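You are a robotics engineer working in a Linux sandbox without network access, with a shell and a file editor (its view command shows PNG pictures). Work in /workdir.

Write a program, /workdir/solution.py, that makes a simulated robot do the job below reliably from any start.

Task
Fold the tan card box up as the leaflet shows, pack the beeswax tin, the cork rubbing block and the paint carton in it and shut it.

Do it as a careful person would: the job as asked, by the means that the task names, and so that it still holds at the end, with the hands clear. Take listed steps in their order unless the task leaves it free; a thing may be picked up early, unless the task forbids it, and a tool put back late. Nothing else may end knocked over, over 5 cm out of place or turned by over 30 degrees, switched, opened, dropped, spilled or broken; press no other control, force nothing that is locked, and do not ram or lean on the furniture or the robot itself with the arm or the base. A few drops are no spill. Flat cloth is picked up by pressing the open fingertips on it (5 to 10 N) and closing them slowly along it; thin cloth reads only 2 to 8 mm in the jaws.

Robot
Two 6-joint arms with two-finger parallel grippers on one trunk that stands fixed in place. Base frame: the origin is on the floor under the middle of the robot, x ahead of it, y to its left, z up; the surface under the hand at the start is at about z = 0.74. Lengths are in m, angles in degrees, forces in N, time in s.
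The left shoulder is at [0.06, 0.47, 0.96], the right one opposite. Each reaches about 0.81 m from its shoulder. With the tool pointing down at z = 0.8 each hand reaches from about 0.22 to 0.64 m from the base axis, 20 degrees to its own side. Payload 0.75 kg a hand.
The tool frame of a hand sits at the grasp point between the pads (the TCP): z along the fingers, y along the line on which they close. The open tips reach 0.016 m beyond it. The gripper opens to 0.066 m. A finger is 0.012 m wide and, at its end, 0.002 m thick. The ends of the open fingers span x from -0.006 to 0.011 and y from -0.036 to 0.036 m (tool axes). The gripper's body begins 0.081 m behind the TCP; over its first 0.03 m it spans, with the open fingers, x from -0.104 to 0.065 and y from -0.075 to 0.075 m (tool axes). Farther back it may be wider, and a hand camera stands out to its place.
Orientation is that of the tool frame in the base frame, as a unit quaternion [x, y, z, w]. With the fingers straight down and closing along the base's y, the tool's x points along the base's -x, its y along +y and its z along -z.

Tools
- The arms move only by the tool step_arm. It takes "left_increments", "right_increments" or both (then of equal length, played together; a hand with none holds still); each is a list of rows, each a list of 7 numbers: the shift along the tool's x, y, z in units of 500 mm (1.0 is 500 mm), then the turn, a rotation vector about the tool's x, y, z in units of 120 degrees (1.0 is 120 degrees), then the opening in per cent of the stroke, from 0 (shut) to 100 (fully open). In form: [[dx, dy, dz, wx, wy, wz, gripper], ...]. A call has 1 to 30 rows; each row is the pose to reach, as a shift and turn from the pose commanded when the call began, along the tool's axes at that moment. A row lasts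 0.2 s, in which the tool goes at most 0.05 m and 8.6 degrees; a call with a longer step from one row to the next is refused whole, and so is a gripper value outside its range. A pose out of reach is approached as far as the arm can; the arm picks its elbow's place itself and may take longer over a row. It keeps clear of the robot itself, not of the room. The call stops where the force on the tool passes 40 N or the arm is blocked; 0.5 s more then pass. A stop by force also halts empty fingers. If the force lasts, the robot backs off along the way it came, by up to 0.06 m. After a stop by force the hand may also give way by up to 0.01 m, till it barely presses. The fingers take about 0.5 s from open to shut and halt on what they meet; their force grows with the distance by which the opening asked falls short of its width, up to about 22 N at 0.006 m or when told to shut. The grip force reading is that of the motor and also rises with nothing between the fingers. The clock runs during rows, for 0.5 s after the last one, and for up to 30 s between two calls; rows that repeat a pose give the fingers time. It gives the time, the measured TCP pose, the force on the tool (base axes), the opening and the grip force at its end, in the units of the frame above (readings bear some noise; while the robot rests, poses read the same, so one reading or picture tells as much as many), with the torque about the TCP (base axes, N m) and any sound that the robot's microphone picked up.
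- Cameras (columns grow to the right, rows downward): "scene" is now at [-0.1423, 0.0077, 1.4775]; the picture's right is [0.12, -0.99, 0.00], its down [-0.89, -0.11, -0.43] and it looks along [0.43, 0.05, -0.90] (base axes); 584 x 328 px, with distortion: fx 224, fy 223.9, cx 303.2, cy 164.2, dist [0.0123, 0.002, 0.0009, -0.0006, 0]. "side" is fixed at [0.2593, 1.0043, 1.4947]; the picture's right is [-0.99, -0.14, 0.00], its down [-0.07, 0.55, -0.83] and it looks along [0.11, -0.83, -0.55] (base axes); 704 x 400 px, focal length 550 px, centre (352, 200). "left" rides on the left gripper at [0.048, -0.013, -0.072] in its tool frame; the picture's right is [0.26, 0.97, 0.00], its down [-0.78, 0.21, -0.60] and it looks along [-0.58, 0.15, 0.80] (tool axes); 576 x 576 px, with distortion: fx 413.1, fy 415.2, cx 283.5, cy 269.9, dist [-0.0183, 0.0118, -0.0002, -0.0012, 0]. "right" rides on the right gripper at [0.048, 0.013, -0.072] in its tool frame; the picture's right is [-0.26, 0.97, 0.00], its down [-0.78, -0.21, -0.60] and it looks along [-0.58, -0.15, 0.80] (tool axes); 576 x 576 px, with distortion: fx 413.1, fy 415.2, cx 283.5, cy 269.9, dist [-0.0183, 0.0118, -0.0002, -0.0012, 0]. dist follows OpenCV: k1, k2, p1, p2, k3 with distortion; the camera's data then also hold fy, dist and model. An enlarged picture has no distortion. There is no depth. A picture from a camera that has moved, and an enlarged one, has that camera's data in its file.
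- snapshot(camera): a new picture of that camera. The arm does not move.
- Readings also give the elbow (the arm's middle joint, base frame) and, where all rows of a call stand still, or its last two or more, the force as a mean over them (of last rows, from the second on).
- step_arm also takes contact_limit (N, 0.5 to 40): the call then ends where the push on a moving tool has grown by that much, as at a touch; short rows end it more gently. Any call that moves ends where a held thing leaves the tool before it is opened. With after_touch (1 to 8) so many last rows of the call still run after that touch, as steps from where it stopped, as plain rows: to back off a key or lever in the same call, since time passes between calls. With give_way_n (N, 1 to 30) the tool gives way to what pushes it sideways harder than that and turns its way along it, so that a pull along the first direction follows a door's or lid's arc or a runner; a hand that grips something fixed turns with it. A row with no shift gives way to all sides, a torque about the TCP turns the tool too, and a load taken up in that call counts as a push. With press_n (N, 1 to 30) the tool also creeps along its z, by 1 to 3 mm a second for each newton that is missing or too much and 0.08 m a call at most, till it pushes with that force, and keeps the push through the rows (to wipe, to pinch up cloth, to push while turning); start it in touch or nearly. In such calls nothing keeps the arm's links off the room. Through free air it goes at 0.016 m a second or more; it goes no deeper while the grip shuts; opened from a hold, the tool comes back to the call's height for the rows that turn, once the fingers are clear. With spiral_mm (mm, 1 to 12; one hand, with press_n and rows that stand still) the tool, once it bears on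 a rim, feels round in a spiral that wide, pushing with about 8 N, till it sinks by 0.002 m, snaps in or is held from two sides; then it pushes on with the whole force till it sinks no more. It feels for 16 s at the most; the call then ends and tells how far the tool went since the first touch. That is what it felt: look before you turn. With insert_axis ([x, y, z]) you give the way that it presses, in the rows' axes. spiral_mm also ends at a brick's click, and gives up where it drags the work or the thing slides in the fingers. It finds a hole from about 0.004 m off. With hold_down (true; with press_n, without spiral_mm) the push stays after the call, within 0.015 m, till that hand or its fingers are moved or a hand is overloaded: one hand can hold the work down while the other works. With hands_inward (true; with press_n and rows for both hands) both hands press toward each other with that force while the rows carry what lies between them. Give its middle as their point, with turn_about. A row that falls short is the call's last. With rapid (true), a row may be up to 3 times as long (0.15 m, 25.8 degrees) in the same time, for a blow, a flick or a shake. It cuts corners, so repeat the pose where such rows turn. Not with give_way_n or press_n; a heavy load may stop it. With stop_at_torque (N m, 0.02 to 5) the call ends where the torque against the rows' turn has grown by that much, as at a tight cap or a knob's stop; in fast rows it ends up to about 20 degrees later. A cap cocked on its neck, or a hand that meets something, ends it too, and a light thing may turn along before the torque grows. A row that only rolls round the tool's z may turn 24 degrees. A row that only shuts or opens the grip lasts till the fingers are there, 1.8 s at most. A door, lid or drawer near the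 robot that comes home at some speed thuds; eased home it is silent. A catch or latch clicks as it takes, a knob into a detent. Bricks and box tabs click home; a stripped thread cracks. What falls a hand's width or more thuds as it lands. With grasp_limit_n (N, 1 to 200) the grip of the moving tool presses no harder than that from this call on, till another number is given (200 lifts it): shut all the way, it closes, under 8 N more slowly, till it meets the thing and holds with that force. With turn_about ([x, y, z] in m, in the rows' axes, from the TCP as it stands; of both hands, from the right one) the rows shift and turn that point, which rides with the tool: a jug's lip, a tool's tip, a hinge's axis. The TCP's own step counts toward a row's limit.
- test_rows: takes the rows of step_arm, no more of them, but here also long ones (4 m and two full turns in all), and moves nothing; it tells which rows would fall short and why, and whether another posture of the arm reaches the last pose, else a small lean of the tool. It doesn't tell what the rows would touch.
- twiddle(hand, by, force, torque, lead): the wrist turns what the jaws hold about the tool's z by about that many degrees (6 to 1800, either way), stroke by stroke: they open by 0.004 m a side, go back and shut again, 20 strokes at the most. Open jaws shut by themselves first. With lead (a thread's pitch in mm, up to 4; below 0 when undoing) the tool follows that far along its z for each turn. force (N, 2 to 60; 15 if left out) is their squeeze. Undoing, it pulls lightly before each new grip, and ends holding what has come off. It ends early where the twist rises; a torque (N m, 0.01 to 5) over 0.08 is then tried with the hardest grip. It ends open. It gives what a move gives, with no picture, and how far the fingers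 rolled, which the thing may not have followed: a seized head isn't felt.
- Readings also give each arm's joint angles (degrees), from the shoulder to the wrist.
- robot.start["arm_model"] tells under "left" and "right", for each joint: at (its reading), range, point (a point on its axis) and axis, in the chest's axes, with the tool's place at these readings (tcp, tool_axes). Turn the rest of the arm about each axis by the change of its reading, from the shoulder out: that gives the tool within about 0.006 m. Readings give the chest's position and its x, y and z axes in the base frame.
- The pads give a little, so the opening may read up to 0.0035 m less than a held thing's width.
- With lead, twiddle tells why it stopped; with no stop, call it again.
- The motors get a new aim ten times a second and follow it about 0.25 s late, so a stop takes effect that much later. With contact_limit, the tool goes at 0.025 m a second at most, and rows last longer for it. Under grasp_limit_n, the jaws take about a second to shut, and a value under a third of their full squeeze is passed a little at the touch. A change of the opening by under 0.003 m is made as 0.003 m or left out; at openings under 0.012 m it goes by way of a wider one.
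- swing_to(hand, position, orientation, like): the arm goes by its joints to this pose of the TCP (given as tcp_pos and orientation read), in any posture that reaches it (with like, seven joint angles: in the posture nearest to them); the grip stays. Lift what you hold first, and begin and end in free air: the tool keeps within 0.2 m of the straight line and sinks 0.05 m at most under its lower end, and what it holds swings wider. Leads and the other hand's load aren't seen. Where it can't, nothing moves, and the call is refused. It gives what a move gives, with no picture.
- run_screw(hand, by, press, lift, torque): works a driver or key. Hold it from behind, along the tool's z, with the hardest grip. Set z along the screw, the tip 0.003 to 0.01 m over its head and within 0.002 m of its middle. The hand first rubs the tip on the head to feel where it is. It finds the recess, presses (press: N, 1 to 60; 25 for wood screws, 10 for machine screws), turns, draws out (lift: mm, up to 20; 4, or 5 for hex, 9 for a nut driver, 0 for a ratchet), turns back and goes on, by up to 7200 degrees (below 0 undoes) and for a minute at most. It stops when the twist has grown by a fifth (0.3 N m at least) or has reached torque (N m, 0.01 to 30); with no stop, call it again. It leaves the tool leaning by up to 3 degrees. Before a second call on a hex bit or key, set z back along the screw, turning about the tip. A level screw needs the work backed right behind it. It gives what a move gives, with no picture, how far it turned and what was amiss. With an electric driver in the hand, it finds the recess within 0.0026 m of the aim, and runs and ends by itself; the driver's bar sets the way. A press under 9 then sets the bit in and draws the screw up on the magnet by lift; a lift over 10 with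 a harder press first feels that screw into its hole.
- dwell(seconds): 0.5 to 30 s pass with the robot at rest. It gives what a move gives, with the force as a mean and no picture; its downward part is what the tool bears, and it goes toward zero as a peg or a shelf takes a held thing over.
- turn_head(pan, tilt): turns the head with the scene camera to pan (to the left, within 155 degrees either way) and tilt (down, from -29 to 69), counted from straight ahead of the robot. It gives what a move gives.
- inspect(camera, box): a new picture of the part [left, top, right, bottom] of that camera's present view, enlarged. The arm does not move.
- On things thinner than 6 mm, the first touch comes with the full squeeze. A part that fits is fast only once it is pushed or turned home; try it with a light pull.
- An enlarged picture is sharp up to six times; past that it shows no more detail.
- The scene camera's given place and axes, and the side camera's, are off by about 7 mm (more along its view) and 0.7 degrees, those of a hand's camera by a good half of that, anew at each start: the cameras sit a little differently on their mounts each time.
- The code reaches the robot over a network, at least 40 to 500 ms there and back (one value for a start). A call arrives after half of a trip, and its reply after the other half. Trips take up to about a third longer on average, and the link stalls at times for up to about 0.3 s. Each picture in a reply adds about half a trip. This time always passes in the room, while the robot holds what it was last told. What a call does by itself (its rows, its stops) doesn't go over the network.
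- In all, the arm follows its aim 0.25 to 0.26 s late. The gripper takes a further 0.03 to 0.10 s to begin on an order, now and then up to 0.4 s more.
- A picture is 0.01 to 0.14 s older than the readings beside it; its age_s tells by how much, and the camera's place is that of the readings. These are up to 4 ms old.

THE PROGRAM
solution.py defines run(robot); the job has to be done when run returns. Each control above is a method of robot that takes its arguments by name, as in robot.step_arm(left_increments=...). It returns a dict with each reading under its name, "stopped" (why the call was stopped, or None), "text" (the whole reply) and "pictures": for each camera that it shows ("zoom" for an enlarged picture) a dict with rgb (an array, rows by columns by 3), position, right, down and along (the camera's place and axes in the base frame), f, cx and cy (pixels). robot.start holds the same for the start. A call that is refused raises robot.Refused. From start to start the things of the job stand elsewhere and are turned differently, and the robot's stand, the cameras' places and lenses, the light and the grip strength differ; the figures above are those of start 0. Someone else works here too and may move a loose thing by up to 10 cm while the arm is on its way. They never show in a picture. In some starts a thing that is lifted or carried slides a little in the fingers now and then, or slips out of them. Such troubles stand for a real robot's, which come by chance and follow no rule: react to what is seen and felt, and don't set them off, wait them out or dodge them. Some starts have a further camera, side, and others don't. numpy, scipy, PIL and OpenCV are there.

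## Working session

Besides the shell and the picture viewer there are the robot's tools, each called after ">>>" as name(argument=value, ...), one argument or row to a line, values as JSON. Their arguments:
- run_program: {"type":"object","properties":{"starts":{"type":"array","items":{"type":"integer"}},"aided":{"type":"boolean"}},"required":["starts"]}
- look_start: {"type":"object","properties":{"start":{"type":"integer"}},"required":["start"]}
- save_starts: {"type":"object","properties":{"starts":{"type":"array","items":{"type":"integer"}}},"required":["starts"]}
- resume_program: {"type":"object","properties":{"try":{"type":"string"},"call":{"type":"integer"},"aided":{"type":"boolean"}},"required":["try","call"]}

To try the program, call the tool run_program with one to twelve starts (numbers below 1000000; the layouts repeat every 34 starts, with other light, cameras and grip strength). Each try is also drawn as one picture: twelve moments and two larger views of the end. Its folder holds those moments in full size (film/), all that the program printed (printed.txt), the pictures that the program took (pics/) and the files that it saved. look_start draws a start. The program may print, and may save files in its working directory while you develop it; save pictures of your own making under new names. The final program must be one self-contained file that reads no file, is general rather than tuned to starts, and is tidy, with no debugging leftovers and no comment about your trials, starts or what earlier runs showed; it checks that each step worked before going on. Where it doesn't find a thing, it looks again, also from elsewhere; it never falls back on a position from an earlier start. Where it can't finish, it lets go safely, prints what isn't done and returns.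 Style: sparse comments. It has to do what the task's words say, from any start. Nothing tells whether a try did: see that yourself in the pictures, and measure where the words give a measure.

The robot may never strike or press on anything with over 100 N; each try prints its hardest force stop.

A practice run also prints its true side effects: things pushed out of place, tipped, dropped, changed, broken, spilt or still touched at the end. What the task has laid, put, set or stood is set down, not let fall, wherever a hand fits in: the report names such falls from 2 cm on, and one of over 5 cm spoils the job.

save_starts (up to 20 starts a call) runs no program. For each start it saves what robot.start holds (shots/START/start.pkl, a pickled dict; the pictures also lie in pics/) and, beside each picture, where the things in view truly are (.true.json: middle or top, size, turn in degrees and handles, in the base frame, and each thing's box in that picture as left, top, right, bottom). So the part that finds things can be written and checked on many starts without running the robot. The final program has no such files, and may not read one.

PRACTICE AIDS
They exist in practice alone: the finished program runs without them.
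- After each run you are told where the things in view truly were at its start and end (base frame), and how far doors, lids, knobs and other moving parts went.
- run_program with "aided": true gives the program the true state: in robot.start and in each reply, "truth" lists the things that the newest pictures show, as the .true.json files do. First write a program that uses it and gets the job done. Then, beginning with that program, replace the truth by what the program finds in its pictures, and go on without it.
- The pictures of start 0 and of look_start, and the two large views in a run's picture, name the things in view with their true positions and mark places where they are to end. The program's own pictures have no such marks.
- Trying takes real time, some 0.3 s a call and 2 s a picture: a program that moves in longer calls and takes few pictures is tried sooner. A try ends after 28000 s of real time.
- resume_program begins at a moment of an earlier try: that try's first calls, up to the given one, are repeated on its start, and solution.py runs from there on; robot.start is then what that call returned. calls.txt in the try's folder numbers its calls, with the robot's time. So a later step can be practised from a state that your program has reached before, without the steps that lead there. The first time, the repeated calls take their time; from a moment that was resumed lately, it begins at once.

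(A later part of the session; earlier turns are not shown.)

```bash
cd /workdir && cat src/a_base.py src/b_arm.py src/c_box.py
```

```text
import re
from collections import Counter
from itertools import product

import cv2
import numpy as np
from scipy.ndimage import map_coordinates
from scipy.optimize import least_squares
from scipy.spatial.transform import Rotation

# Lengths are in mm. The box frame lies on the table under the middle of the
# box's floor: Y points to the front wall, X to the side away from the robot.
TABLE = 740.0
CARD = 3.0
TIP = 16.0
STROKE = 66.0
HANDS = ("left", "right")
EX, EY, EZ = np.eye(3)


class Failed(Exception):
    pass


class Stopped(Failed):
    pass


def vec(*a):
    return np.array(a, float)


def unit(v):
    return np.asarray(v, float) / np.linalg.norm(v)


def expm(w):
    return cv2.Rodrigues(np.asarray(w, float))[0]


def logm(R):
    return Rotation.from_matrix(R).as_rotvec()


def rot(axis, deg):
    return expm(unit(axis) * np.radians(deg))


def frame(z, y):
    z = unit(z)
    y = unit(y - z * (z @ y))
    return np.column_stack([np.cross(y, z), y, z])


def polar(r, deg):
    return r * np.cos(np.radians(deg)), r * np.sin(np.radians(deg))


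class Place:
    """A pose on the table."""

    def __init__(self, x, y, yaw):
        self.x, self.y, self.yaw = x, y, yaw
        self.o, self.R = vec(x, y, TABLE), rot(EZ, yaw)

    def world(self, p):
        return np.asarray(p, float) @ self.R.T + self.o

    def edges(self, edges):
        return self.world(edges[0]), edges[1] @ self.R.T, edges[2] @ self.R.T

    def local(self, p):
        return (np.asarray(p, float) - self.o) @ self.R

    def apart(self, other):
        """About how far the box's parts lie from where they would at the other place."""
        return np.linalg.norm(self.o - other.o) + 2.5 * abs(self.yaw - other.yaw)


class Arm:
    """Kinematics of one arm, with its joint offsets and friction."""

    USED = [0, 1, 3, 4, 5, 6]
    FRICTION = vec(0.16, 1.13, 0.42, 0.12, 0.2, 0.11)
    SAG = vec(0, -0.5, 0.04, 0, -0.1, 0)
    WEIGHT = vec(21, 15)
    STIFFNESS = vec(150, 240, 300, 60, 80, 10) * 1000

    def __init__(self, name, start):
        m = start["arm_model"][name]
        chest = vec(*start["chest position"]) * 1000
        self.name = name
        self.at = np.radians(m["at"])[self.USED]
        self.range = np.radians(m["range"])[self.USED]
        self.points = np.array(m["point"])[self.USED] * 1000 + chest
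        self.axes = np.array([unit(m["axis"][i]) for i in self.USED])
        self.tcp = vec(*m["tcp"]) * 1000 + chest
        self.tool = Rotation.from_matrix(np.array(m["tool_axes"]).T).as_matrix()
        self.calib = np.zeros(15)
        self.bias = np.zeros(6)
        self.way = np.zeros(6)
        self.read(start)
        self.aim = self.reading
        self.goal = self.pose()
        self.gap = min(self.width, STROKE)

    def fk(self, q):
        R, t, axes, points = np.eye(3), np.zeros(3), [], []
        for a, c, d in zip(self.axes, self.points, q - self.at):
            axes.append(R @ a)
            points.append(R @ c + t)
            Q = expm(a * d)
            t, R = t + R @ (c - Q @ c), R @ Q
        p, axes = R @ self.tcp + t, np.array(axes)
        return p, R @ self.tool, np.vstack([np.cross(axes, p - points).T, axes.T])

    def true_fk(self, q, calib=None, lever=None):
        c = self.calib if calib is None else calib
        lever = self.fk(q)[2][2] if lever is None else lever
        d = c[:6].copy()
        d[[1, 2, 4]] += c[6:9] * (lever[[1, 2, 4]] + (500, 290, 0)) / 1000
        p, R, J = self.fk(q + d)
        return p + TIP * R[:, 2], R, J

    def ik(self, tip, R, q):
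        """Joint readings at which the fingertips truly lie at this pose, and the miss."""
        w = vec(1, 1, 1, 200, 200, 200)
        for _ in range(40):
            p, Q, J = self.true_fk(q)
            e = np.r_[tip - TIP * R[:, 2] - p + TIP * Q[:, 2], logm(R @ Q.T)] * w
            if np.abs(e).max() < 0.03:
                break
            J = J * w[:, None]
            step = np.linalg.solve(J.T @ J + 30 * np.eye(6), J.T @ e)
            q = q + step * min(1, 0.3 / np.abs(step).max())
            q = np.clip(q, self.range[:, 0] + 0.04, self.range[:, 1] - 0.04)
        return q, np.linalg.norm(e)

    def span(self, point):
        return np.linalg.norm((point - self.points[0])[:2])

    def bearing(self, point):
        x, y, _ = point - self.points[0]
        return np.degrees(np.arctan2(y, x))

    def reaches(self, tip, R):
        return self.span(tip - 200 * R[:, 2]) < 600 and self.ik(tip, R, self.q)[1] < 1

    def read(self, reply):
        pos = vec(*reply[self.name + "_tcp_pos"]) * 1000
        R = Rotation.from_quat(reply[self.name + "_orientation"]).as_matrix()
        q = np.radians(reply[self.name + "_joint angles"])[self.USED]
        p, Q, J = self.fk(q)
        w = vec(20, 20, 20, 1600, 1600, 1600)
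        e = np.r_[pos - p, logm(R @ Q.T)] * w
        A = np.vstack([J * w[:, None], np.eye(6) * 2000])
        self.q = q + np.linalg.lstsq(A, np.r_[e, np.zeros(6)], rcond=None)[0]
        self.reading = pos, R
        self.width = reply[self.name + "_gripper_width"] * 1000
        self.grip = reply[self.name + "_finger_force"]

    def pose(self):
        return self.true_fk(self.q)[:2]

    def lag(self, J, force=None):
        """By how much the joints stay behind their aims. Their friction grows with the load they bear."""
        torque = np.zeros(6) if force is None else J[:3].T @ force
        reach = -0.0027 * (J[2, 1] + 480) * np.eye(6)[1]
        borne = np.ones(6)
        borne[1:3] = np.clip(np.abs(1 + torque[1:3] / (self.WEIGHT * J[2, 1:3])), 0.2, 1.5)
        friction = self.way * borne * (self.FRICTION + reach)
        return np.radians(friction + self.SAG - reach) + self.bias + torque / self.STIFFNESS

    def aims(self, path):
        """Poses to command, so that the arm follows the path in spite of its friction."""
        q, out = self.q, []
        for tip, R, gap, force in path:
            nxt, miss = self.ik(tip, R, q)
            if miss > 12:
                raise Failed("the %s hand can't reach %s" % (self.name, tip.round()))
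            self.way = np.clip(self.way + (nxt - q) / np.radians(0.15), -1, 1)
            q, J = nxt, self.fk(nxt)[2]
            out.append((*self.fk(q + self.lag(J, force))[:2], gap))
        self.wanted = q
        return out



def mirrored(half):
    return half + [(-x, y) for x, y in half[::-1]]


# Each panel's parent, the way it points on the flat blank, and how far out its crease lies.
CREASES = {
    "front": ("floor", EY, 86.6), "top": ("front", EY, 135.5), "inner": ("top", EY, 142.4),
    "back": ("floor", -EY, 86.6), "lid": ("back", -EY, 135.5), "flap": ("lid", -EY, 298.5)}
PANELS = {
    "floor": mirrored([(91.5, -86.6), (91.5, 86.6)]),
    "front": mirrored([(93, 86.6), (93, 135.5)]),
    "top": mirrored([(88.7, 135.5), (88.4, 142.4)]),
    "inner": mirrored([(88.4, 142.4), (86, 188.7), (68, 188.7), (66, 191.7), (35, 191.7), (33, 188.7)]),
    "back": mirrored([(93, -135.5), (93, -86.6)]),
    "lid": mirrored([(87.3, -298), (87.3, -135.5)]),
    "flap": mirrored([(70.5, -337.5), (82, -298)])}
for _name, _s in (("far", 1), ("near", -1)):
    for _part, _crease, _outline in (
            ("side", ("floor", _s * EX, 91.5), [(91.5, -83.3), (140.3, -83.3), (140.3, 83.3), (91.5, 83.3)]),
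            ("front ear", (_name + " side", EY, 83.3),
             [(95, 83.3), (138.3, 83.3), (138.3, 123), (128.7, 142.7), (95, 142.7)]),
            ("back ear", (_name + " side", -EY, 83.3),
             [(95, -139), (128.3, -139), (138.3, -119.3), (138.3, -83.3), (95, -83.3)]),
            ("wing", ("lid", _s * EX, 87), [(87, -290), (127.7, -274.3), (127.7, -185.3), (117, -166),
                                            (110, -156), (103, -148), (95, -142.6), (87, -141.7)])):
        CREASES[_name + " " + _part] = _crease
        PANELS[_name + " " + _part] = [(_s * x, y) for x, y in _outline][::_s]
SLOTS = [[(s * 32.7, 82), (s * 69, 82), (s * 69, 77.3), (s * 32.7, 77.3)][::s] for s in (1, -1)]


def folded(panel, points, angles):
    """Where points of the flat blank lie once the creases have these angles."""
    p = np.asarray(points, float)
    while panel in CREASES:
        parent, out, distance = CREASES[panel]
        crease = out * distance + EZ * CARD / 2
        p = (p - crease) @ rot(np.cross(out, EZ), angles.get(panel, 0)).T + crease
        panel = parent
    return p


def rim(outline, z, step=4):
    """Points along a counterclockwise outline, and its direction there."""
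    points, ways = [], []
    for a, b in zip(outline, outline[1:] + outline[:1]):
        a, d = vec(*a, z), vec(*b, z) - (*a, z)
        n = int(np.linalg.norm(d) / step)
        points += [a + d * (k + 0.5) / n for k in range(n)]
        ways += [unit(d)] * n
    return np.array(points), np.array(ways)


def covers(panel, points, margin=0.0):
    outline = np.float32(PANELS[panel])
    return np.array([cv2.pointPolygonTest(outline, (float(x), float(y)), True) > margin for x, y, _ in points])


def blank_edges():
    """Points, directions and outward normals of the flat blank's cut edges."""
    P, T = map(np.vstack, zip(*(rim(outline, CARD) for outline in [*PANELS.values(), *SLOTS])))
    N = np.cross(T, EZ)
    free = ~np.any([covers(panel, P + 3.5 * N, -0.5) for panel in PANELS], 0)
    free |= (np.abs(P[:, 1] - 79.6) < 3) & (np.abs(P[:, 0]) < 80)
    return np.array([P[free], T[free], N[free]])


def folded_rim(panel, angles, z):
    P, T = rim(PANELS[panel], z)
    moved = folded(panel, P, angles)
    return moved, folded(panel, P + T, angles) - moved


def slabs(angles, panels=PANELS):
    return [folded(panel, [(x, y, z) for x, y in PANELS[panel] for z in (0, CARD)], angles) for panel in panels]


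def hidden_by_card(eye, points, angles):
    """Which points of the box frame can't be seen from there for the box's own panels."""
    hidden = np.zeros(len(points), bool)
    for panel in PANELS:
        origin, *ends = folded(panel, np.vstack([0 * EZ, np.eye(3)]) + EZ * CARD / 2, angles)
        e, p = (eye - origin) @ (ends - origin).T, (points - origin) @ (ends - origin).T
        through = np.flatnonzero((p[:, 2] * e[2] < 0) & (np.abs(p[:, 2]) > CARD))
        if len(through):
            p = p[through]
            hidden[through] |= covers(panel, p + (e - p) * p[:, 2:] / (p[:, 2:] - e[2]), -1.5)
    return hidden


def carried_by(name):
    """A panel and all that hang on it."""
    return [name] + [p for child, (parent, _, _) in CREASES.items() if parent == name for p in carried_by(child)]


class Item:
    """A thing to pack. Its hues are given as shares of the card's, its slot in the box frame."""

    HEIGHT = 20

    def __init__(self, name, length, width, hues, slot):
        self.name, self.width, self.hues, self.slot = name, width, hues, slot
        self.round = length == width
        if self.round:
            self.outline = np.array([(*polar(width / 2, a), 0) for a in range(0, 360, 20)])
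        else:
            corners = mirrored([(length / 2, -width / 2), (length / 2, width / 2)])
            self.outline = np.vstack([rim(corners, 0, 10)[0], np.c_[corners, np.zeros(4)]])
        self.solid = np.vstack([self.outline, self.outline + self.HEIGHT * EZ])
        self.coloured = 0.96 * self.outline + self.HEIGHT * EZ if self.round else self.solid
        self.place = None
        self.stowed = False
```

```bash
cd /workdir && cat src/c_vision.py src/d_rig.py
```

```text
class View:
    """An undistorted picture with its camera's pose."""

    def __init__(self, pic, camera=None):
        self.camera = camera
        self.f = vec(pic["f"], pic.get("fy", pic["f"]))
        self.c = vec(pic["cx"], pic["cy"])
        self.rgb = np.ascontiguousarray(pic["rgb"])
        if pic.get("dist") is not None:
            K = np.array([[self.f[0], 0, self.c[0]], [0, self.f[1], self.c[1]], [0, 0, 1]])
            self.rgb = cv2.undistort(self.rgb, K, vec(*pic["dist"]))
        axes = np.column_stack([pic["right"], pic["down"], pic["along"]])
        self.given = vec(*pic["position"]) * 1000, Rotation.from_matrix(axes).as_matrix()
        self.pose = self.given
        im = cv2.GaussianBlur(self.rgb.astype(np.float32), (0, 0), 0.8)
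        top = im.max(2)
        self.tan, self.red = im[..., 0] - im[..., 2], im[..., 0]
        grey = ((top - im.min(2) < 0.24 * top) | (top < 25)).astype(np.uint8)
        self.hidden = cv2.dilate(cv2.morphologyEx(grey, cv2.MORPH_OPEN, np.ones((11, 11))), np.ones((7, 7)))

    def pixels(self, P, pose=None):
        p, R = pose or self.pose
        d = (np.atleast_2d(P) - p) @ R
        return self.c + self.f * d[:, :2] / np.maximum(d[:, 2:], 1)

    def on_plane(self, uv, z):
        p, R = self.pose
        uv = np.atleast_2d(uv)
        rays = np.c_[(uv - self.c) / self.f, np.ones(len(uv))] @ R.T
        return p + rays * ((z - p[2]) / rays[:, 2:])

    def sample(self, image, uv, outside, order=1):
        return map_coordinates(image, [uv[..., 1], uv[..., 0]], order=order, cval=outside)

    def across(self, edges, pose=None):
        """The pixels of edge points, and the edges' normals in the picture."""
        P, T, N = edges
        u = self.pixels(P, pose)
        t = self.pixels(P + T, pose) - u
        n = self.pixels(P + N, pose) - u
        t /= np.linalg.norm(t, axis=1, keepdims=True) + 1e-9
        n -= t * (n * t).sum(1, keepdims=True)
        return u, n / (np.linalg.norm(n, axis=1, keepdims=True) + 1e-9)

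    def cover(self, place, parts):
        mask = np.zeros(self.tan.shape, np.uint8)
        for part in parts:
            cv2.fillConvexPoly(mask, cv2.convexHull(np.int32(self.pixels(place.world(part)) * 16)), 1, shift=4)
        return mask

    def best_fold(self, box, angles, name, choices):
        """Which of these ways to fold a panel, and those that hang on it, agrees best with the picture."""
        moving, scores = carried_by(name), []
        rest = self.cover(box, slabs(angles, [p for p in PANELS if p not in moving]))
        card, table = colour_masks(self.rgb)
        votes = (np.float32(card) - table) * (rest == 0)
        flat = np.vstack([rim(PANELS[p], 0)[0] for p in moving])
        loose = np.tile(flat @ CREASES[name][1] > CREASES[name][2] + 8, 2)
        scale = (self.f[0] / np.linalg.norm(box.o - self.pose[0])) ** 2 * loose.sum() * 40
        for choice in choices:
            trial = {**angles, **choice}
            P, T = map(np.vstack, zip(*(folded_rim(p, trial, z) for z in (0, CARD) for p in moving)))
            eye = box.local(self.pose[0])
            u, n = self.across(box.edges((P, T, np.cross(T, P - eye) / 1000)))
            seen = loose & ~hidden_by_card(eye, P, trial) & (self.sample(self.hidden, u, 1, 0) == 0)
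            step = np.abs(self.sample(self.red, u + 1.5 * n, 0) - self.sample(self.red, u - 1.5 * n, 0))
            edge = np.sum(np.minimum(step[seen] / 30, 1) - 0.3) / loose.sum()
            scores.append(edge + np.sum(votes * self.cover(box, slabs(trial, moving))) / scale)
        return choices[np.argmax(scores)]

    def silhouette(self, box, angles, skip=()):
        """The edges, in the box frame, at which the folded box stands out against the table."""
        mask = self.cover(box, slabs(angles))
        P, T = map(np.vstack, zip(*(folded_rim(panel, angles, z) for panel in PANELS if panel not in skip
                                    for z in (0, CARD))))
        N = np.cross(T, P - box.local(self.pose[0]))
        N /= np.linalg.norm(N, axis=1, keepdims=True)
        edges = np.array([np.r_[P, P], np.r_[T, T], np.r_[N, -N]])
        u, n = self.across(box.edges(edges))
        free = [self.sample(mask, u + n * k, 1, 0) == 0 for k in (1.6, 3, 5)]
        return edges[:, np.all(free, 0)]

    def find_edges(self, edges, reach, pose=None):
        """Where the card ends near these edge points: their indices, pixels and normals."""
        (p, R), P = pose or self.pose, edges[0]
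        u, n = self.across(edges, pose)
        s = np.arange(-reach - 1, reach + 1.01, 0.5)
        S = u[:, None] + n[:, None] * s[None, :, None]
        v, hidden = self.sample(self.tan, S, np.nan), self.sample(self.hidden, S, 1, 0)
        g = np.nan_to_num(v[:, :-4] - v[:, 4:]) * (hidden[:, 2:-2] == 0)
        i, k = np.arange(len(P)), g.argmax(1)
        ok = (g[i, k] > 10) & (k > 0) & (k < g.shape[1] - 1) & ((P - p) @ R[:, 2] > 30)
        k = np.clip(k, 1, g.shape[1] - 2)
        bend = np.minimum(g[i, k - 1] - 2 * g[i, k] + g[i, k + 1], -1e-6)
        off = s[2:-2][k] + np.clip(0.25 * (g[i, k - 1] - g[i, k + 1]) / bend, -0.5, 0.5)
        return i[ok], (u + n * off[:, None])[ok], n[ok]

    def align(self, edges, reaches, turn=(0, 0, 0), spread=(8, 0.06)):
        """The camera pose that lays the edge points on the picture, and how many fit."""
        p, R = self.pose
        pivot = p + 100 * R[:, 2]

        def moved(x):
            Q = expm(R @ x[3:])
            return pivot + Q @ (p - pivot) + x[:3], Q @ R

        x = np.r_[0.0, 0, 0, turn]
        for reach in reaches:
            i, uv, n = self.find_edges(edges, reach, moved(x))
            weight = max(reach / 8, 0.5) / np.repeat(spread, 3)
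            fit = least_squares(
                lambda y: np.r_[((self.pixels(edges[0][i], moved(y)) - uv) * n).sum(1), y * weight], x,
                loss="cauchy", f_scale=max(reach / 6, 0.7), x_scale=[1] * 3 + [0.01] * 3, max_nfev=12)
            x = fit.x
        return moved(x), int((np.abs(fit.fun[:-6]) < 1).sum())



def hue(rgb):
    """From 0 for red to 1 for yellow, and -1 for what has no warm colour. Blurred rims take it from within."""
    r, g, b = np.moveaxis(cv2.blur(rgb, (3, 3)).astype(np.float32) + 1, -1, 0)
    warm = np.float32((r > 1.25 * b) & (r > 0.98 * g) & (r > 35))
    weight = cv2.erode(warm, np.ones((5, 5))) + 0.01 * warm
    yellow, red = (cv2.GaussianBlur(weight * (c - b), (0, 0), 2) for c in (g, r))
    return np.where(warm > 0, yellow / (red + 1e-6), -1)


class Plan:
    """A picture laid flat on a level plane, as a map of square cells."""

    def __init__(self, view, low, high, cell, z=TABLE):
        self.view, self.low, self.cell, self.z = view, vec(*low), cell, z
        xs, ys = (np.arange(a, b, cell) for a, b in zip(low, high))
        self.points = np.stack([*np.meshgrid(xs, ys, indexing="ij"), np.full((len(xs), len(ys)), z)], -1)
        self.uv = view.pixels(self.points.reshape(-1, 3)).reshape(len(xs), len(ys), 2).astype(np.float32)
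        self.rgb = cv2.remap(view.rgb, self.uv, None, cv2.INTER_LINEAR)

    def cells(self, points):
        return np.round((points[..., :2] - self.low) / self.cell).astype(np.int32)

    def paint(self, layer, points, value):
        cv2.fillConvexPoly(layer, cv2.convexHull(self.cells(points)[:, ::-1].copy()), float(value))

    def read(self, layer, points):
        i, j = np.moveaxis(np.clip(self.cells(points), 0, np.array(layer.shape) - 1), -1, 0)
        return layer[i, j]

    def match(self, parts, near, yaws, inside, outside, reach=np.inf):
        """The place at which a shape covers most of `inside` and has most of `outside` around it."""
        far = np.linalg.norm((self.points - near.o)[..., :2], axis=2) > reach
        best, ring = (-np.inf, near), np.ones((int(24 / self.cell) + 1,) * 2)
        for yaw in yaws:
            shadows = [self.view.on_plane(self.view.pixels(Place(near.x, near.y, yaw).world(part)), self.z) - near.o
                       for part in parts]
            half = int(np.abs(np.vstack(shadows)[:, :2]).max() / self.cell) + len(ring)
            shape = np.zeros((2 * half + 1,) * 2, np.float32)
            for shadow in shadows:
                cv2.fillConvexPoly(shape, cv2.convexHull(np.int32(shadow[:, 1::-1] / self.cell + half + 0.5)), 1)
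            outer, inner = cv2.dilate(shape, ring) - shape, shape - cv2.erode(shape, ring)
            score = cv2.filter2D(np.float32(inside), -1, 0.3 * inner / inner.sum() + 0.2 * shape / shape.sum())
            score += cv2.filter2D(np.float32(outside), -1, 0.5 * outer / outer.sum()) - 2 * far
            i, j = np.unravel_index(score.argmax(), score.shape)
            if score[i, j] > best[0]:
                best = score[i, j], Place(*self.points[i, j, :2], yaw)
        return best

def tool(look, point=0.0, lean=0.0):
    """Tool axes: its camera faces the bearing `look`, its fingers lean toward the bearing `point`."""
    R = rot(EZ, look) @ np.diag([-1.0, 1, -1])
    return rot(vec(*polar(1, point - 90), 0), lean) @ R


class Rig:
    """Moves the fingertips along paths given in the base frame."""

    def __init__(self, robot):
        self.robot = robot
        self.arms = {h: Arm(h, robot.start) for h in HANDS}
        self.reply = robot.start
        self.carrying = False
        self.clicks = 0

    def take(self, reply):
        self.reply = reply
        self.clicks += str(reply.get("heard")).count("click")
        for arm in self.arms.values():
            arm.read(reply)

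    def path(self, hand, *stations, step=25.0, turn=6.0):
        """Straight lines through stations (tip, axes, gap, force); what is None stays as it was."""
        arm = self.arms[hand]
        (p, R), gap, out = arm.goal, arm.gap, []
        for station in stations:
            p1, R1, gap1, force = (*station, None, None, None)[:4]
            p1, R1 = p if p1 is None else p1, R if R1 is None else R1
            gap = gap if gap1 is None else gap1
            w = logm(R.T @ R1)
            n = max(1, int(np.ceil(max(np.linalg.norm(p1 - p) / step, np.degrees(np.linalg.norm(w)) / turn))))
            out += [(p + (p1 - p) * k / n, R @ expm(w * k / n), gap, force) for k in range(1, n + 1)]
            p, R = p1, R1
        return out

    def rows(self, aims):
        """The hands' aims side by side, in steps that are short enough for a row."""
        count = max(map(len, aims.values()))
        aims = {h: a + a[-1:] * (count - len(a)) for h, a in aims.items()}
        last, rows = {h: (*self.arms[h].aim, self.arms[h].gap) for h in aims}, []
        for k in range(count):
            turns = {h: logm(last[h][1].T @ aims[h][k][1]) for h in aims}
            n = 1 + int(max(max(np.linalg.norm(aims[h][k][0] - last[h][0]) / 48,
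                                np.degrees(np.linalg.norm(turns[h])) / 8.3) for h in aims))
            for t in np.arange(1, n + 1) / n:
                rows.append({h: (last[h][0] + (aims[h][k][0] - last[h][0]) * t,
                                 last[h][1] @ expm(turns[h] * t), aims[h][k][2]) for h in aims})
            last = rows[-1]
        return rows

    def send(self, aims, **options):
        rows = self.rows(aims)
        while rows:
            part, call = rows[:30], {}
            for h in part[0]:
                p0, R0 = self.arms[h].aim
                call[h + "_increments"] = [
                    [*(R0.T @ (p - p0) / 500).tolist(), *(np.degrees(logm(R0.T @ R)) / 120).tolist(),
                     float(np.clip(gap / STROKE * 100, 0, 100))] for p, R, gap in (row[h] for row in part)]
                self.arms[h].aim, self.arms[h].gap = part[-1][h][:2], part[-1][h][2]
            self.take(self.robot.step_arm(**call, **options))
            stop = self.reply["stopped"]
            if not stop:
                rows = rows[30:]
                continue
            # A stop sets the commanded poses of both hands to their measured ones.
            before = {h: (*arm.aim, arm.gap) for h, arm in self.arms.items()}
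            for arm in self.arms.values():
                arm.aim = arm.reading
            if "left the tool" not in stop or self.carrying:
                for arm in self.arms.values():
                    arm.goal = arm.pose()
                raise Stopped(stop[:90])
            note('(slipped off)')
            rows = [{**before, **row} for row in rows[max(int(re.search(r"\d+", stop).group()) - 2, 0):]]
            rows = self.rows({h: [row[h] for row in rows] for h in HANDS})

    def play(self, paths, **options):
        aims = {h: self.arms[h].aims(path) for h, path in paths.items()}
        for h, path in paths.items():
            self.arms[h].goal = path[-1][:2]
        self.send(aims, **options)

    def move(self, hand, *stations, step=25.0, turn=6.0, **options):
        self.play({hand: self.path(hand, *stations, step=step, turn=turn)}, **options)

    def miss(self, hand):
        arm = self.arms[hand]
        return arm.pose()[0] - arm.goal[0]

    def settle(self, hand, within=1.5, tries=3):
        """In free air: correct what the friction left over."""
        arm = self.arms[hand]
        for _ in range(tries):
            if np.linalg.norm(self.miss(hand)) < within:
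                break
            short = arm.wanted - arm.q
            lagging = (short * arm.way > 0) & (np.abs(arm.way) > 0.6)
            arm.bias = np.clip(arm.bias + 0.6 * np.clip(short, -0.005, 0.005) * lagging, -0.008, 0.008)
            self.move(hand, (None,))

    def insist(self, hand, way, force):
        """Against a load: push on by what the hand is still short of its goal."""
        arm = self.arms[hand]
        goal, extra = arm.goal, 0
        for _ in range(3):
            self.take(self.robot.dwell(seconds=1))
            short = (goal[0] - arm.pose()[0]) @ way
            if short < 1 or extra > 5:
                break
            extra += min(short, 4)
            self.move(hand, (goal[0] + extra * way, None, None, force * way))
        arm.goal = goal

    def look(self, camera):
        return View(self.robot.snapshot(camera=camera)["pictures"][camera], camera)
```

```bash
cd /workdir && cat src/e_survey.py src/f_bench.py
```

```text
def colour_masks(rgb):
    r, g, b = np.moveaxis(rgb.astype(np.float32) + 1, -1, 0)
    return (r > 1.3 * b) & (r > 1.03 * g) & (r < 1.55 * g) & (r > 45), (g > 1.15 * r) & (b > r * 0.95)


class Survey:
    """Finds the blank and uses it as the target that ties cameras and arms together."""

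    def __init__(self, rig):
        self.rig = rig
        self.blank = blank_edges()
        self.head_fix = np.zeros(6)
        self.head = None
        self.card_hue = {}

    def aim_head(self, pan=0, tilt=52):
        self.rig.take(self.rig.robot.turn_head(pan=pan, tilt=tilt))
        self.head = self.rig.look("scene")

    def fixed(self, pose, fix):
        p, R = pose
        return p + R @ fix[:3], R @ expm(fix[3:])

    def zoom(self, points):
        """An enlarged head camera picture that takes in these points."""
        uv = self.head.pixels(points)
        height, width = self.head.rgb.shape[:2]
        half = max(np.ptp(uv[:, 0]) + 12, (np.ptp(uv[:, 1]) + 12) * width / height, width / 6) / 2
        half = vec(half, half * height / width)
        middle = (uv.min(0) + uv.max(0)) / 2
        box = np.clip(np.r_[middle - half, middle + half], 0, (width, height) * 2)
        view = View(self.rig.robot.inspect(camera="scene", box=[int(v) for v in box])["pictures"]["zoom"], "scene")
        view.pose = self.fixed(view.given, self.head_fix)
        return view

    def table_view(self):
        return self.zoom([(x, y, TABLE) for x in (200, 700) for y in (-500, 430)])

    def search(self, view, angles, near=None):
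        """The rough place at which the box's shape best explains the picture."""
        plan = Plan(view, (0, -660), (760, 560), 3)
        card, table = map(np.float32, colour_masks(plan.rgb))
        near, reach, swing = (near, 130, 45) if near else (Place(335, 0, 0), 280, 60)
        yaws = near.yaw + np.arange(-swing, swing + 1, 3)
        return plan.match(slabs(angles), near, yaws, card - table, table - 0.5 * card, reach)[1]

    def note_hue(self, view, box, angles):
        hues = hue(view.rgb)[(view.cover(box, slabs(angles)) > 0) & (view.hidden == 0)]
        if np.sum(hues > 0) > 1000:
            self.card_hue[view.camera] = np.median(hues[hues > 0])

    def find_item(self, view, item, low, high):
        """The item's place within these bounds, if it is seen there."""
        ratio = hue(view.rgb) / self.card_hue[view.camera]
        likeness = np.clip(np.minimum(ratio - item.hues[0], item.hues[1] - ratio) / 0.02, -1, 1)
        likeness *= (view.hidden == 0) | (likeness > 0)
        near, yaws = Place(*np.add(low, high) / 2, 0), np.arange(-90, 90, 12)
        for cell in (3, 1):
            plan = Plan(view, low, high, cell, TABLE + item.HEIGHT)
            like = view.sample(likeness, plan.uv, 0)
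            score, near = plan.match([item.coloured], near, [0] if item.round else yaws, like, -like)
            low, high, yaws = near.o[:2] - 80, near.o[:2] + 80, near.yaw + np.arange(-12, 13, 2)
        self.score = score
        return near if score > 0.66 else None

    def track(self, view, box, angles, skip=(), reaches=(20, 12, 8, 5, 3, 2)):
        """The box's place from its outline, and the share of the outline in view that fits."""
        x, edges = vec(box.x, box.y, box.yaw), view.silhouette(box, angles, skip)
        for reach in reaches:
            i, uv, n = view.find_edges(Place(*x).edges(edges), reach)
            if len(i) < 30:
                return box, 0
            fit = least_squares(lambda y: ((view.pixels(Place(*y).world(edges[0, i])) - uv) * n).sum(1), x,
                                loss="cauchy", f_scale=max(reach / 5, 0.7))
            x = fit.x
        shown = view.sample(view.hidden, view.pixels(Place(*x).world(edges[0])), 1, 0) == 0
        return Place(*x), np.sum(np.abs(fit.fun) < 1.2) / max(shown.sum(), 60)

    def find_blank(self):
        for pan, tilt in ((0, 52), (0, 62), (-20, 52), (20, 52)):
            self.aim_head(pan, tilt)
            view = self.table_view()
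            box, share = self.track(view, self.search(view, {}), {}, reaches=(8, 5, 3, 2))
            if share > 0.4:
                return box
        raise Failed("the box's blank isn't seen")

    def blank_view(self, box):
        edges = box.edges(self.blank)
        view = self.zoom(edges[0])
        view.pose = view.align(edges, (6, 3, 2))[0]
        self.note_hue(view, box, {})
        return view

    def still_there(self, box):
        view = self.zoom(box.world(self.blank[0]))
        view.pose = view.given
        now, share = self.track(view, box, {})
        return share > 0.4 and now.apart(box) < 4

    def forget(self):
        self.head_fix = np.zeros(6)
        for arm in self.rig.arms.values():
            arm.calib = np.zeros(15)

    def hand_pose(self, arm, shot, calib):
        q, lever, offset, turn = shot
        tip, R, _ = arm.true_fk(q, calib, lever)
        return tip + R @ (offset + calib[9:12]), R @ expm(calib[12:]) @ turn

    def hand_view(self, hand):
        arm, view = self.rig.arms[hand], self.rig.look(hand)
        p, R, J = arm.fk(arm.q)
        view.shot = arm.q, J[2], R.T @ (view.given[0] - p) - TIP * EZ, R.T @ view.given[1]
        view.pose = self.hand_pose(arm, view.shot, arm.calib)
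        return view

    def adjust(self, views, box):
        """Joint offsets, camera mounts and the blank's place that agree with all pictures."""
        arms = self.rig.arms
        arm_spread = np.r_[np.radians([1, 1.2, 1.5, 2.5, 2.5, 2.5, 2, 2, 2]), 3, 3, 3, [0.005] * 3]
        spread = np.r_[arm_spread, arm_spread, 5, 5, 7, [0.01] * 3, 10, 10, 1]
        prior = np.r_[np.zeros(36), box.x, box.y, box.yaw]
        part = {"left": slice(0, 15), "right": slice(15, 30), "scene": slice(30, 36)}

        def pose(view, x):
            if view.camera == "scene":
                return self.fixed(view.given, x[part["scene"]])
            return self.hand_pose(arms[view.camera], view.shot, x[part[view.camera]])

        def misfit(k, x):
            view, (i, uv, n) = views[k], found[k]
            return ((view.pixels(Place(*x[36:]).world(self.blank[0, i]), pose(view, x)) - uv) * n).sum(1)

        found = [view.find_edges(box.edges(self.blank), 3) for view in views]
        x = np.r_[arms["left"].calib, arms["right"].calib, self.head_fix, box.x, box.y, box.yaw]
        for scale in (50, 10, 3, 1, 1, 1):
            H, g = np.eye(39), (x - prior) / spread
            for k, view in enumerate(views):
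                r, J = misfit(k, x), np.zeros((len(found[k][0]), 39))
                for j in np.r_[part[view.camera], 36:39]:
                    J[:, j] = (misfit(k, x + 0.01 * spread * np.eye(39)[j]) - r) / 0.01
                w = 0.06 / (1 + (r / scale) ** 2)
                H, g = H + J.T @ (J * w[:, None]), g + J.T @ (w * r)
            x = x - spread * np.linalg.solve(H, g)
        arms["left"].calib, arms["right"].calib, self.head_fix = x[:15], x[15:30], x[30:36]
        note([round(np.mean(np.abs(misfit(k, x)) < 1.5), 1).item() for k in range(len(views))] if len(views) > 8 else '')
        return Place(*x[36:])



def other(hand):
    return HANDS[hand == "left"]


def station(point, R, grip=(5, 0, 0), gap=None, force=None):
    """The pose that puts the tool's point `grip` on `point`."""
    return np.asarray(point, float) - R @ np.asarray(grip, float), R, gap, force


class Bench:
    """What is known of the box, and the moves and looks that all steps share."""

    def __init__(self, robot):
        self.rig = Rig(robot)
        self.survey = Survey(self.rig)
        self.box = None
        self.angles = dict.fromkeys(CREASES, 0)
        self.doubts = []
        self.holder = None
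        self.offset = {hand: np.zeros(3) for hand in HANDS}

    def park(self, *hands):
        if self.holder in hands:
            self.release()
        paths = {}
        for hand in hands:
            tip, side = self.rig.arms[hand].goal[0], 1 if hand == "left" else -1
            rest = vec(320, side * 400, 970)
            if np.linalg.norm(tip - rest) > 1:
                paths[hand] = self.rig.path(hand, (vec(tip[0], tip[1], max(tip[2], TABLE + 130)),),
                                            (rest, tool(-side * 40)), step=40, turn=8)
        if paths:
            self.rig.play(paths)

    def withdraw(self):
        """After a mishap: let go, and back away along the fingers."""
        self.rig.carrying, self.holder = False, None
        for hand, arm in self.rig.arms.items():
            for _ in range(3):
                tip, R = arm.goal = arm.pose()
                if tip[2] > TABLE + 215:
                    break
                try:
                    self.rig.move(hand, (tip, R, min(arm.width + 14, STROKE)), (tip,), (tip - 25 * R[:, 2],),
                                  (tip - 25 * R[:, 2] + 40 * EZ,), grasp_limit_n=200)
                    break
                except Failed:
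                    continue

    def calibrate(self):
        for _ in range(3):
            guess = self.survey.find_blank()
            views = [self.survey.blank_view(guess)]
            for hand in HANDS:
                self.tour(hand, guess, views)
                self.park(hand)
            if self.survey.still_there(guess):
                self.box = self.survey.adjust(views, guess)
                said(self, self.box, 1)
                if all(sum(view.camera == hand for view in views) >= 3 for hand in HANDS):
                    return
            self.survey.forget()
        raise Failed("the cameras could not be matched on the blank")

    def tour(self, hand, box, views):
        """Pictures of the blank from a hand in several postures."""
        side, edges = 1 if hand == "left" else -1, box.edges(self.survey.blank)
        for x, y, z, look, point, lean in ((-40, 110, 190, -50, 0, 0), (-50, 60, 120, 25, -90, 25),
                                           (30, 150, 110, -130, -150, 25), (0, 120, 90, -85, -90, 10),
                                           (-10, 30, 130, 80, -60, 40), (-70, 40, 100, -20, 0, 20)):
            tip = vec(min(box.x, 340) + x, side * (y + max(side * box.y - 20, -40)), TABLE + z)
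            self.rig.move(hand, (tip, tool(side * look, side * point, lean), STROKE), step=40, turn=8)
            view = self.survey.hand_view(hand)
            first = views[-1].camera != hand
            turns = [(0, 0, 0)] + first * [(0.05, 0, 0), (-0.05, 0, 0), (0, 0.05, 0), (0, -0.05, 0)]
            pose, count = max((view.align(edges, (50, 30, 20, 12, 8, 5, 3), t) for t in turns), key=lambda r: r[1])
            note(count)
            if count > 70:
                view.pose = pose
                views.append(view)
                self.survey.note_hue(view, box, {})
                if first:
                    self.survey.adjust(views, box)

    def based(self, hand, tip, R=None, gap=None, force=None):
        """A station of the box frame, in the base frame."""
        turn = self.box.R
        return (None if tip is None else self.box.world(tip) - self.offset[hand], None if R is None else turn @ R,
                gap, None if force is None else turn @ force)

    def move(self, hand, *stations, **options):
        self.rig.move(hand, *[self.based(hand, *s) for s in stations], **options)

    def spot(self, hand, grip=(0, 0, 0)):
        """Where a point of the tool is in the box frame."""
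        p, R = self.rig.arms[hand].pose()
        return self.box.local(p + R @ np.asarray(grip, float) + self.offset[hand])

    def wait(self, seconds):
        self.rig.take(self.rig.robot.dwell(seconds=seconds))

    def relocate(self, skip=()):
        """Find the box anew with the head camera, leaving these panels out of account."""
        survey, before = self.survey, self.box
        extent = np.vstack(slabs({}) + slabs(self.angles))
        view = survey.zoom(self.box.world(extent))
        box, share = survey.track(view, self.box, self.angles, skip)
        if share < 0.7:
            wide = survey.table_view()
            found, fit = survey.track(wide, survey.search(wide, self.angles, self.box), self.angles, skip)
            if fit > share + 0.05 and found.apart(box) > 6:
                view = survey.zoom(found.world(extent))
                box, share = survey.track(view, found, self.angles, skip)
        record(self, view, self.angles)
        said(self, box, share)
        if share < 0.3:
            raise Failed("the box isn't seen")
        self.box = box
        return view, box.apart(before)

    def recheck(self, within=15):
        if self.relocate()[1] > within:
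            raise Failed("the box has moved")

    def doubt(self, name, choices):
        """Have the next review decide among these angles of a crease, or sets of angles from it outward."""
        self.doubts.append((name, [c if isinstance(c, dict) else {name: c} for c in choices]))

    def review(self):
        """With the hands out of the way: where is the box, and what has the last step done to it?"""
        self.park(*HANDS)
        view, _ = self.relocate([panel for name, _ in self.doubts for panel in carried_by(name)])
        for name, choices in self.doubts:
            self.angles.update(view.best_fold(self.box, self.angles, name, choices))
        judged(self)
        self.doubts = []
        self.box = self.survey.track(view, self.box, self.angles, reaches=(5, 3, 2))[0]

    def sight(self, hand, skip=()):
        """Correct the hand's place by what its camera shows of the box."""
        view, tip = self.survey.hand_view(hand), self.rig.arms[hand].pose()[0]
        (p0, R0), edges = view.pose, self.box.edges(view.silhouette(self.box, self.angles, skip))
        (p, R), count = view.align(edges, (30, 20, 12, 8, 5, 3), spread=(4, 0.012))
        shift = p + R @ R0.T @ (tip - p0) - tip
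        sighted(self, hand, view, edges, (p, R), count, shift)
        if count > 20 and np.linalg.norm(shift) < 12:
            self.offset[hand][:2] = shift[:2]
        else:
            self.recheck(6)

    def descend(self, hand, goal, height, aside=(0, 0, 0), skip=None):
        """Come to rest over a station, then go down to it."""
        tip, R, gap, _ = goal
        self.move(hand, (tip + max(height, 95 - tip[2]) * EZ + aside, R, gap), step=40, turn=8)
        self.move(hand, (tip + height * EZ + aside,), (tip + 0.3 * (height * EZ + aside),), step=20)
        if skip is not None:
            self.sight(hand, skip)
        self.move(hand, (tip,), step=10)
        self.rig.settle(hand)

    def rise(self, hand, height=70):
        tip = self.spot(hand)
        self.move(hand, (tip + 5 * EZ,), (tip + height * EZ,))

    def hold(self, hand, push=(0, 0, 0), y=None):
        """Press the box on the table with the open fingertips, ready for a push that is to come."""
        side, down = 1 if hand == "left" else -1, -17 * EZ
        point, R = vec(0, (12 if side > 0 else -40) if y is None else y, CARD), tool(90 * side, -90 * side, 33)
        self.move(hand, (point + 90 * EZ, R, 45), step=40, turn=8)
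        self.move(hand, (point + 7 * EZ,), step=15)
        self.move(hand, (point - EZ, None, None, down), step=3)
        self.holder = hand
        self.move(hand, (self.spot(hand) - 2 * EZ, None, None, down - push))

    def release(self):
        if self.holder:
            self.rise(self.holder, 20)
            self.holder = None

    def drag(self, place, y=None):
        hand = "left" if self.box.y + place.y > 2 * (80 if y is None else -y) else "right"
        self.hold(hand, y=y)
        self.recheck()
        p, R = self.rig.arms[hand].pose()
        goal = place.world(self.box.local(p))
        push = 15 * (0.4 * unit(goal - p) - EZ)
        self.rig.move(hand, (p - EZ, R, None, push), (goal - EZ, place.R @ self.box.R.T @ R, None, push), step=12, turn=3)
        self.box = place
```

```bash
cd /workdir && cat src/g_fold.py
```

```text
# For the panels that are raised off the table: the hand, the point of the edge that it takes,
# the bearing of its camera, and how far the panel is bent so that it springs back to its place.
LIFTS = {
    "near side": ("left", (-140.3, 60), 90, 146), "far side": ("left", (140.3, 60), 90, 146),
    "inner": ("left", (0, 188.7), 0, None),
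    "near wing": ("right", (-127.7, -250), -90, 150), "far wing": ("right", (127.7, -250), -90, 150),
    "flap": ("right", (0, -337.5), 0, 129)}
LOCKED = {"front": 89, "top": 86, "inner": 94}
SHUT = {"back": 88, "lid": 91, "flap": 88}


def sprung(bend):
    """The angle to which a crease springs back after it was held at this one."""
    return 0.63 * (bend - 7.5)


class Folder(Bench):
    def __init__(self, robot):
        super().__init__(robot)
        self.bends = {}

    def bend_for(self, name, usual):
        """How far to bend a crease: farther than last time, if that proved too little."""
        short = sprung(usual) - self.angles[name]
        more = np.clip(short / 0.63, 0, 10) if short < 25 else 0
        self.bends[name] = min(self.bends[name] + more, usual + 15) if name in self.bends else usual
        return self.bends[name]

    def pry(self, panel, press=21, shove=4, squeeze=8.5):
        """One fingertip stands beside the crease while the other drags the panel's edge up."""
        (hand, edge, look, _), out = LIFTS[panel], CREASES[panel][1]
        arm, upright, angle = self.rig.arms[hand], tool(look), 44 if panel == "inner" else 40
        edge, half = vec(*edge, 0), vec(0, np.sign(upright[:, 1] @ out) / 2, 0)
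        outer, inner, down = 5 * EX + STROKE * half, 5 * EX - STROKE * half, -press * EZ

        def leaned(by):
            return rot(np.cross(out, EZ), by) @ upright

        def lifted(a, wider, lift=0, force=None):
            span = folded(panel, edge, {panel: a}) - edge + chord - CARD * EZ
            gap, lean = np.linalg.norm(span), np.degrees(np.arctan2(span[2], span @ out))
            return station(foot + lift * EZ, leaned(lean), 5 * EX - gap * half, min(gap + wider, STROKE), force)

        self.doubt(panel, range(0, 34, 2))
        spot, self.offset[hand][2] = edge + 3 * out, 0
        self.descend(hand, station(spot + 7 * EZ, leaned(-4.5), outer, STROKE), 68, skip=())
        self.move(hand, station(spot - 2 * EZ, leaned(-4.5), outer, force=-5 * EZ), step=3)
        if self.spot(hand, outer)[2] > 10:
            raise Failed("something lies beside the %s" % panel)
        self.offset[hand][2] = -self.spot(hand, outer)[2]
        tips(self, hand, 'land', out)
        self.move(hand, station(spot - STROKE * out + 2 * EZ, leaned(-2.6), inner, force=down))
        self.move(hand, *[(None, None, 48, down)] * 6, grasp_limit_n=squeeze)
        tips(self, hand, 'shut', out)
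        foot, chord = self.spot(hand, 5 * EX - arm.width * half) * (1, 1, 0) + 2 * EZ, arm.width * out
        self.move(hand, *[lifted(a, -12, 0, down - shove * out) for a in np.r_[2:10:3, 12:angle + 1:4]])
        log(self, hand, 'up from %.0f ff%.0f' % (chord @ out, arm.grip))
        if arm.grip > 2:
            self.wait(6)
            self.angles[panel] = 19
        self.move(hand, lifted(angle, 0, 1), lifted(angle, 0, 5), lifted(0.75 * angle, 8, 8),
                  lifted(0.5 * angle, 8, 13), grasp_limit_n=200)
        tip = self.spot(hand)
        self.move(hand, (tip + 10 * out + 15 * EZ,), (tip + 20 * out + 50 * EZ, leaned(5)))

    def swept(self, name, angle, force=0, off=0):
        """The outer finger's pad under a panel's edge, later its tip on the panel's face."""
        (hand, edge, look, _), out = LIFTS[name], CREASES[name][1]
        edge, axis = vec(*edge, -off), np.cross(out, EZ)
        lean = np.interp(angle, (25, 60), (4, 16)) if out[0] < 0 else 16
        if angle < 84 - lean:
            corner = folded(name, edge, {name: angle})
            point = corner - min(12, max(corner[2] - 1, 0)) * (rot(axis, -lean - 6) @ EZ) + off * out
        else:
            point = folded(name, edge - 12 * out, {name: angle})
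        R = rot(axis, -lean) @ tool(look, -look, 15 * (look != 0))
        push = rot(axis, angle) @ (EZ - out * (angle < 45)) * force
        return station(point, R, (5 * (look == 0), np.sign(R[:, 1] @ out) * STROKE / 2, 0), STROKE, push)

    def raise_panel(self, name):
        (hand, _, _, usual), (parent, out, _) = LIFTS[name], CREASES[name]
        start, over = self.angles[name], self.bend_for(name, usual)
        self.doubt(name, range(0, 112, 2))
        self.hold(other(hand), -3 * out, y=-162 if parent == "lid" else None)
        self.recheck()
        self.descend(hand, self.swept(name, start, off=4 + start / 20), 45)
        self.move(hand, *[self.swept(name, a, 4) for a in np.r_[start:over:9, over]])
        self.rig.insist(hand, self.box.R @ rot(np.cross(out, EZ), over) @ EZ, 4)
        self.wait(12)
        log(self, hand, 'held')
        self.angles[name] = sprung(over)
        self.move(hand, *[self.swept(name, a, off=3) for a in np.linspace(over - 10, 0.5 * over - 3, 8)])
        self.rise(hand, 40)

    def square_side(self, name):
        start = min(self.angles[name], 80) - 4
        self.doubt(name, range(60, 105, 1))
        self.hold("right")
        self.recheck()
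        self.descend("left", self.swept(name, start, off=6), 45)
        self.move("left", *[self.swept(name, a, 1) for a in np.linspace(start, self.bend_for(name, 146) - 51, 6)])
        log(self, "left", 'pushed')
        self.move("left", *[self.swept(name, a, off=3) for a in (85, 75)])
        self.rise("left", 45)

    def fold_ear(self, name):
        """Push low on the ear, so that it folds and its side does not."""
        side, out, distance = CREASES[name]
        s, way = CREASES[side][1][0], out[1]
        hand, over = "left" if way > 0 else "right", self.bend_for(name, 147)
        upright, slope = tool(90 * way, -90 * way, 18), self.angles[side]

        def pushed(a, off=0, lift=0):
            point = folded(name, (106 * s, way * (distance + 44), -off), {side: slope, name: a})
            lean = np.interp(a, (60, 130), (95 - slope if s > 0 else 7, -22))
            point[2] = 14 + lift + max(0, -lean) * 0.2
            gap = np.interp(a, (90, 125), (40, 12))
            return station(point, rot(EY, s * lean) @ upright, (10, -s * way * gap / 2, 0), gap)

        self.doubt(side, range(60, 105, 1))
        self.doubt(name, range(-15, 112, 3))
        self.hold(other(hand))
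        self.recheck()
        start = min(self.angles[name], 60) - 3
        self.descend(hand, pushed(start, 10), 55, skip=(name,))
        self.move(hand, *[pushed(a) for a in np.linspace(start, over, 15)])
        self.wait(10)
        log(self, hand, 'held')
        self.angles[name] = sprung(over)
        self.move(hand, *[pushed(a, 3) for a in np.linspace(over - 10, 75, 6)], pushed(75, 3, 55))

    def fold_front(self):
        """Roll the front wall, its top and the inner wall over the ears in one sweep."""
        def rolled(front, top, inner, off=0, force=0):
            angles, way = {"front": front, "top": top, "inner": inner}, front + top + inner
            lean = np.interp(way, (70, 130, 180, 220, 245), (42, 35, 30, 10, -8))
            if way < 115 - lean:
                corner = folded("inner", (0, 188.7, -off), angles)
                point = corner - min(12, max(corner[2] - 2, 0)) * (rot(EX, 25 - lean) @ EZ) + off * EY
            else:
                point = folded("inner", (0, np.interp(way, (150, 220), (176.7, 181)), -off), angles)
            gap = np.interp(way, (60, 110, 150), (0, 60, 60))
            if way > 150:
                gap = min(gap, (np.interp(way, (180, 220), (92, 89)) - point[1]) / np.cos(np.radians(lean)))
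            push = rot(EX, way) @ (EZ - EY * (way < 50)) * force
            tip = 5 * EX - (gap / 2 + np.interp(way, (150, 200), (1.5, 0))) * EY
            return station(point, rot(EX, -lean) @ tool(0), tip, gap, push)

        start = vec(*[self.angles[name] for name in LOCKED])
        self.doubt("front", [LOCKED] + [dict(zip(LOCKED, a)) for a in product(range(0, 71, 10), *[range(0, 70, 17)] * 2)])
        self.hold("right", -3 * EY)
        self.recheck()
        self.descend("left", rolled(*start, 5), 40, 10 * EY)
        upright = np.maximum(start, (88, 14, 16))
        self.move("left", *[rolled(*a, force=2.5) for a in np.linspace(start, upright, 12)])
        log(self, "left", 'front')
        over = np.maximum(start, (90, 97, 24))
        self.move("left", *[rolled(*a, force=4) for a in np.linspace(upright + (2, 6, 2), over, 10)],
                  *[rolled(*a, force=3) for a in np.linspace(over + (0, 0, 6), (90, 97, 58), 6)])
        log(self, "left", 'inner')
        self.angles.update(LOCKED)
        self.lock_front()

    def lock_front(self):
        """Pinch the inner wall against the front wall, low down, and draw its tabs into the slots."""
        R = rot(EX, 8) @ tool(0)
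        self.move("left", station((0, 74, 12), R, gap=31, force=-3 * EZ))
        for gap in (20, 14):
            self.move("left", *[station((0, 88.5 - gap / 2, 13), R, gap=gap, force=2 * EY)] * 3)
        self.move("left", *[station((0, 83.5, 13), R, gap=0)] * 3)
        log(self, "left", 'shut g%.0f' % self.rig.arms["left"].grip)
        self.move("left", *[station((0, 83.5, 13 - d), R, force=-3 * d * EZ) for d in (1, 2, 3, 4, 5, 6, 6)],
                  grasp_limit_n=11)
        tip = self.spot("left")
        self.move("left", (tip,), (tip,), (tip, None, 30), (tip,), grasp_limit_n=200)
        log(self, "left", 'open')
        self.rise("left", 80)

    def seat_front(self):
        R = tool(90, -90, 8)
        self.descend("left", (vec(0, 83, 60), R, 50, None), 30)
        self.move("left", *[(vec(0, 83, 51.5), R, None, -f * EZ) for f in (5, 12, 20, 27, 27)], step=4)
        log(self, "left", 'pressed')
        self.rise("left", 50)

    def lift_lid(self):
        """Raise the lid by its flap, so that it stays clear of the table."""
        flap = self.angles["flap"]

        def pinched(back, gap, off=0):
            point = folded("flap", (0, -317 - off, CARD / 2), {"back": back, "lid": min(back, 3), "flap": flap})
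            return station(point, rot(EX, 90 - 0.8 * back - flap) @ tool(0), gap=gap)

        self.descend("right", pinched(0, 32), 40, -10 * EY)
        self.move("right", *[pinched(0, 0)] * 5, grasp_limit_n=8)
        self.move("right", *[pinched(a, 0) for a in np.r_[2:55:4]])
        log(self, "right", 'lifted')
        if self.rig.arms["right"].width < 1.2:
            raise Failed("the flap isn't in the fingers")
        self.wait(3)
        self.move("right", *[pinched(a, 0) for a in np.linspace(50, 28, 7)])
        self.move("right", *[pinched(28, 30)] * 3, pinched(28, 30, 40), grasp_limit_n=200)
        self.angles.update(back=24, lid=0)
        log(self, "right", 'let go')

    def shut(self):
        """The right hand swings the lid. The left one stands on the front wall, as a ramp for the flap."""
        def guide(lean, sway, lift=-1, force=13):
            return station((0, 83, 52 + lift), rot(EY, sway) @ rot(EX, -lean) @ tool(0), (5, 6, 0), 12, -force * EZ)

        def behind(back, lid, y=None, off=0, force=0):
            y = y or -135.5 - np.interp(lid, (0, 30, 80), (144, 100, 116))
            return station(folded("lid", (0, y, -off), {"back": back, "lid": lid}), tool(-90, 90, 35),
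                           (10 * (back + lid < 125), 0, 0), 0, rot(EX, -back - lid) @ EZ * force)

        self.doubt("back", [SHUT] + [{"back": b, "lid": a} for b, a in product(range(0, 91, 8), range(0, 85, 7))])
        self.descend("left", guide(52, -8, 7, 0), 40, skip=())
        self.move("left", guide(52, -8), step=3)
        log(self, "left", 'stands')
        if self.angles["back"] + self.angles["lid"] < 15:
            self.lift_lid()
        back, lid = self.angles["back"], self.angles["lid"]
        self.move("right", behind(back, lid, -385, 0), step=40, turn=8)
        self.move("right", behind(back, lid, -370, 35), behind(back, lid, off=25))
        log(self, "right", 'under')
        self.move("right", *[behind(*a) for a in np.linspace((back - 4, lid), (90, max(lid, 4)), 14)],
                  *[behind(90, a, force=2) for a in np.linspace(max(lid, 4), 54, 14)])
        log(self, "right", 'lid54')
        self.move("left", guide(35, -8), turn=3)
        # The ramp sways sideways as the flap slides down it, so that friction can't jam the flap.
        for lids, sways in zip(np.split(np.linspace(55, 79, 18), 3), np.split(np.linspace(-7, 12, 18), 3)):
            stations = {"left": [guide(35, a) for a in sways], "right": [behind(90, a, force=4) for a in lids]}
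            self.rig.play({hand: self.rig.path(hand, *[self.based(hand, *s) for s in stations[hand]]) for hand in HANDS})
            log(self, "right", 'lid%d' % lids[-1])
            if self.rig.miss("right")[2] > 9:
                raise Failed("the lid sticks")
        tip = self.spot("left")
        self.move("left", (tip + 3 * EZ,), (tip + vec(0, 20, 12),), (tip + vec(0, 60, 60),))
        self.move("right", *[behind(90, a, force=6) for a in (82, 85, 88, 91)])
        log(self, "right", 'down')
        self.wait(10)
        self.angles.update(SHUT)
        self.rise("right", 60)
```

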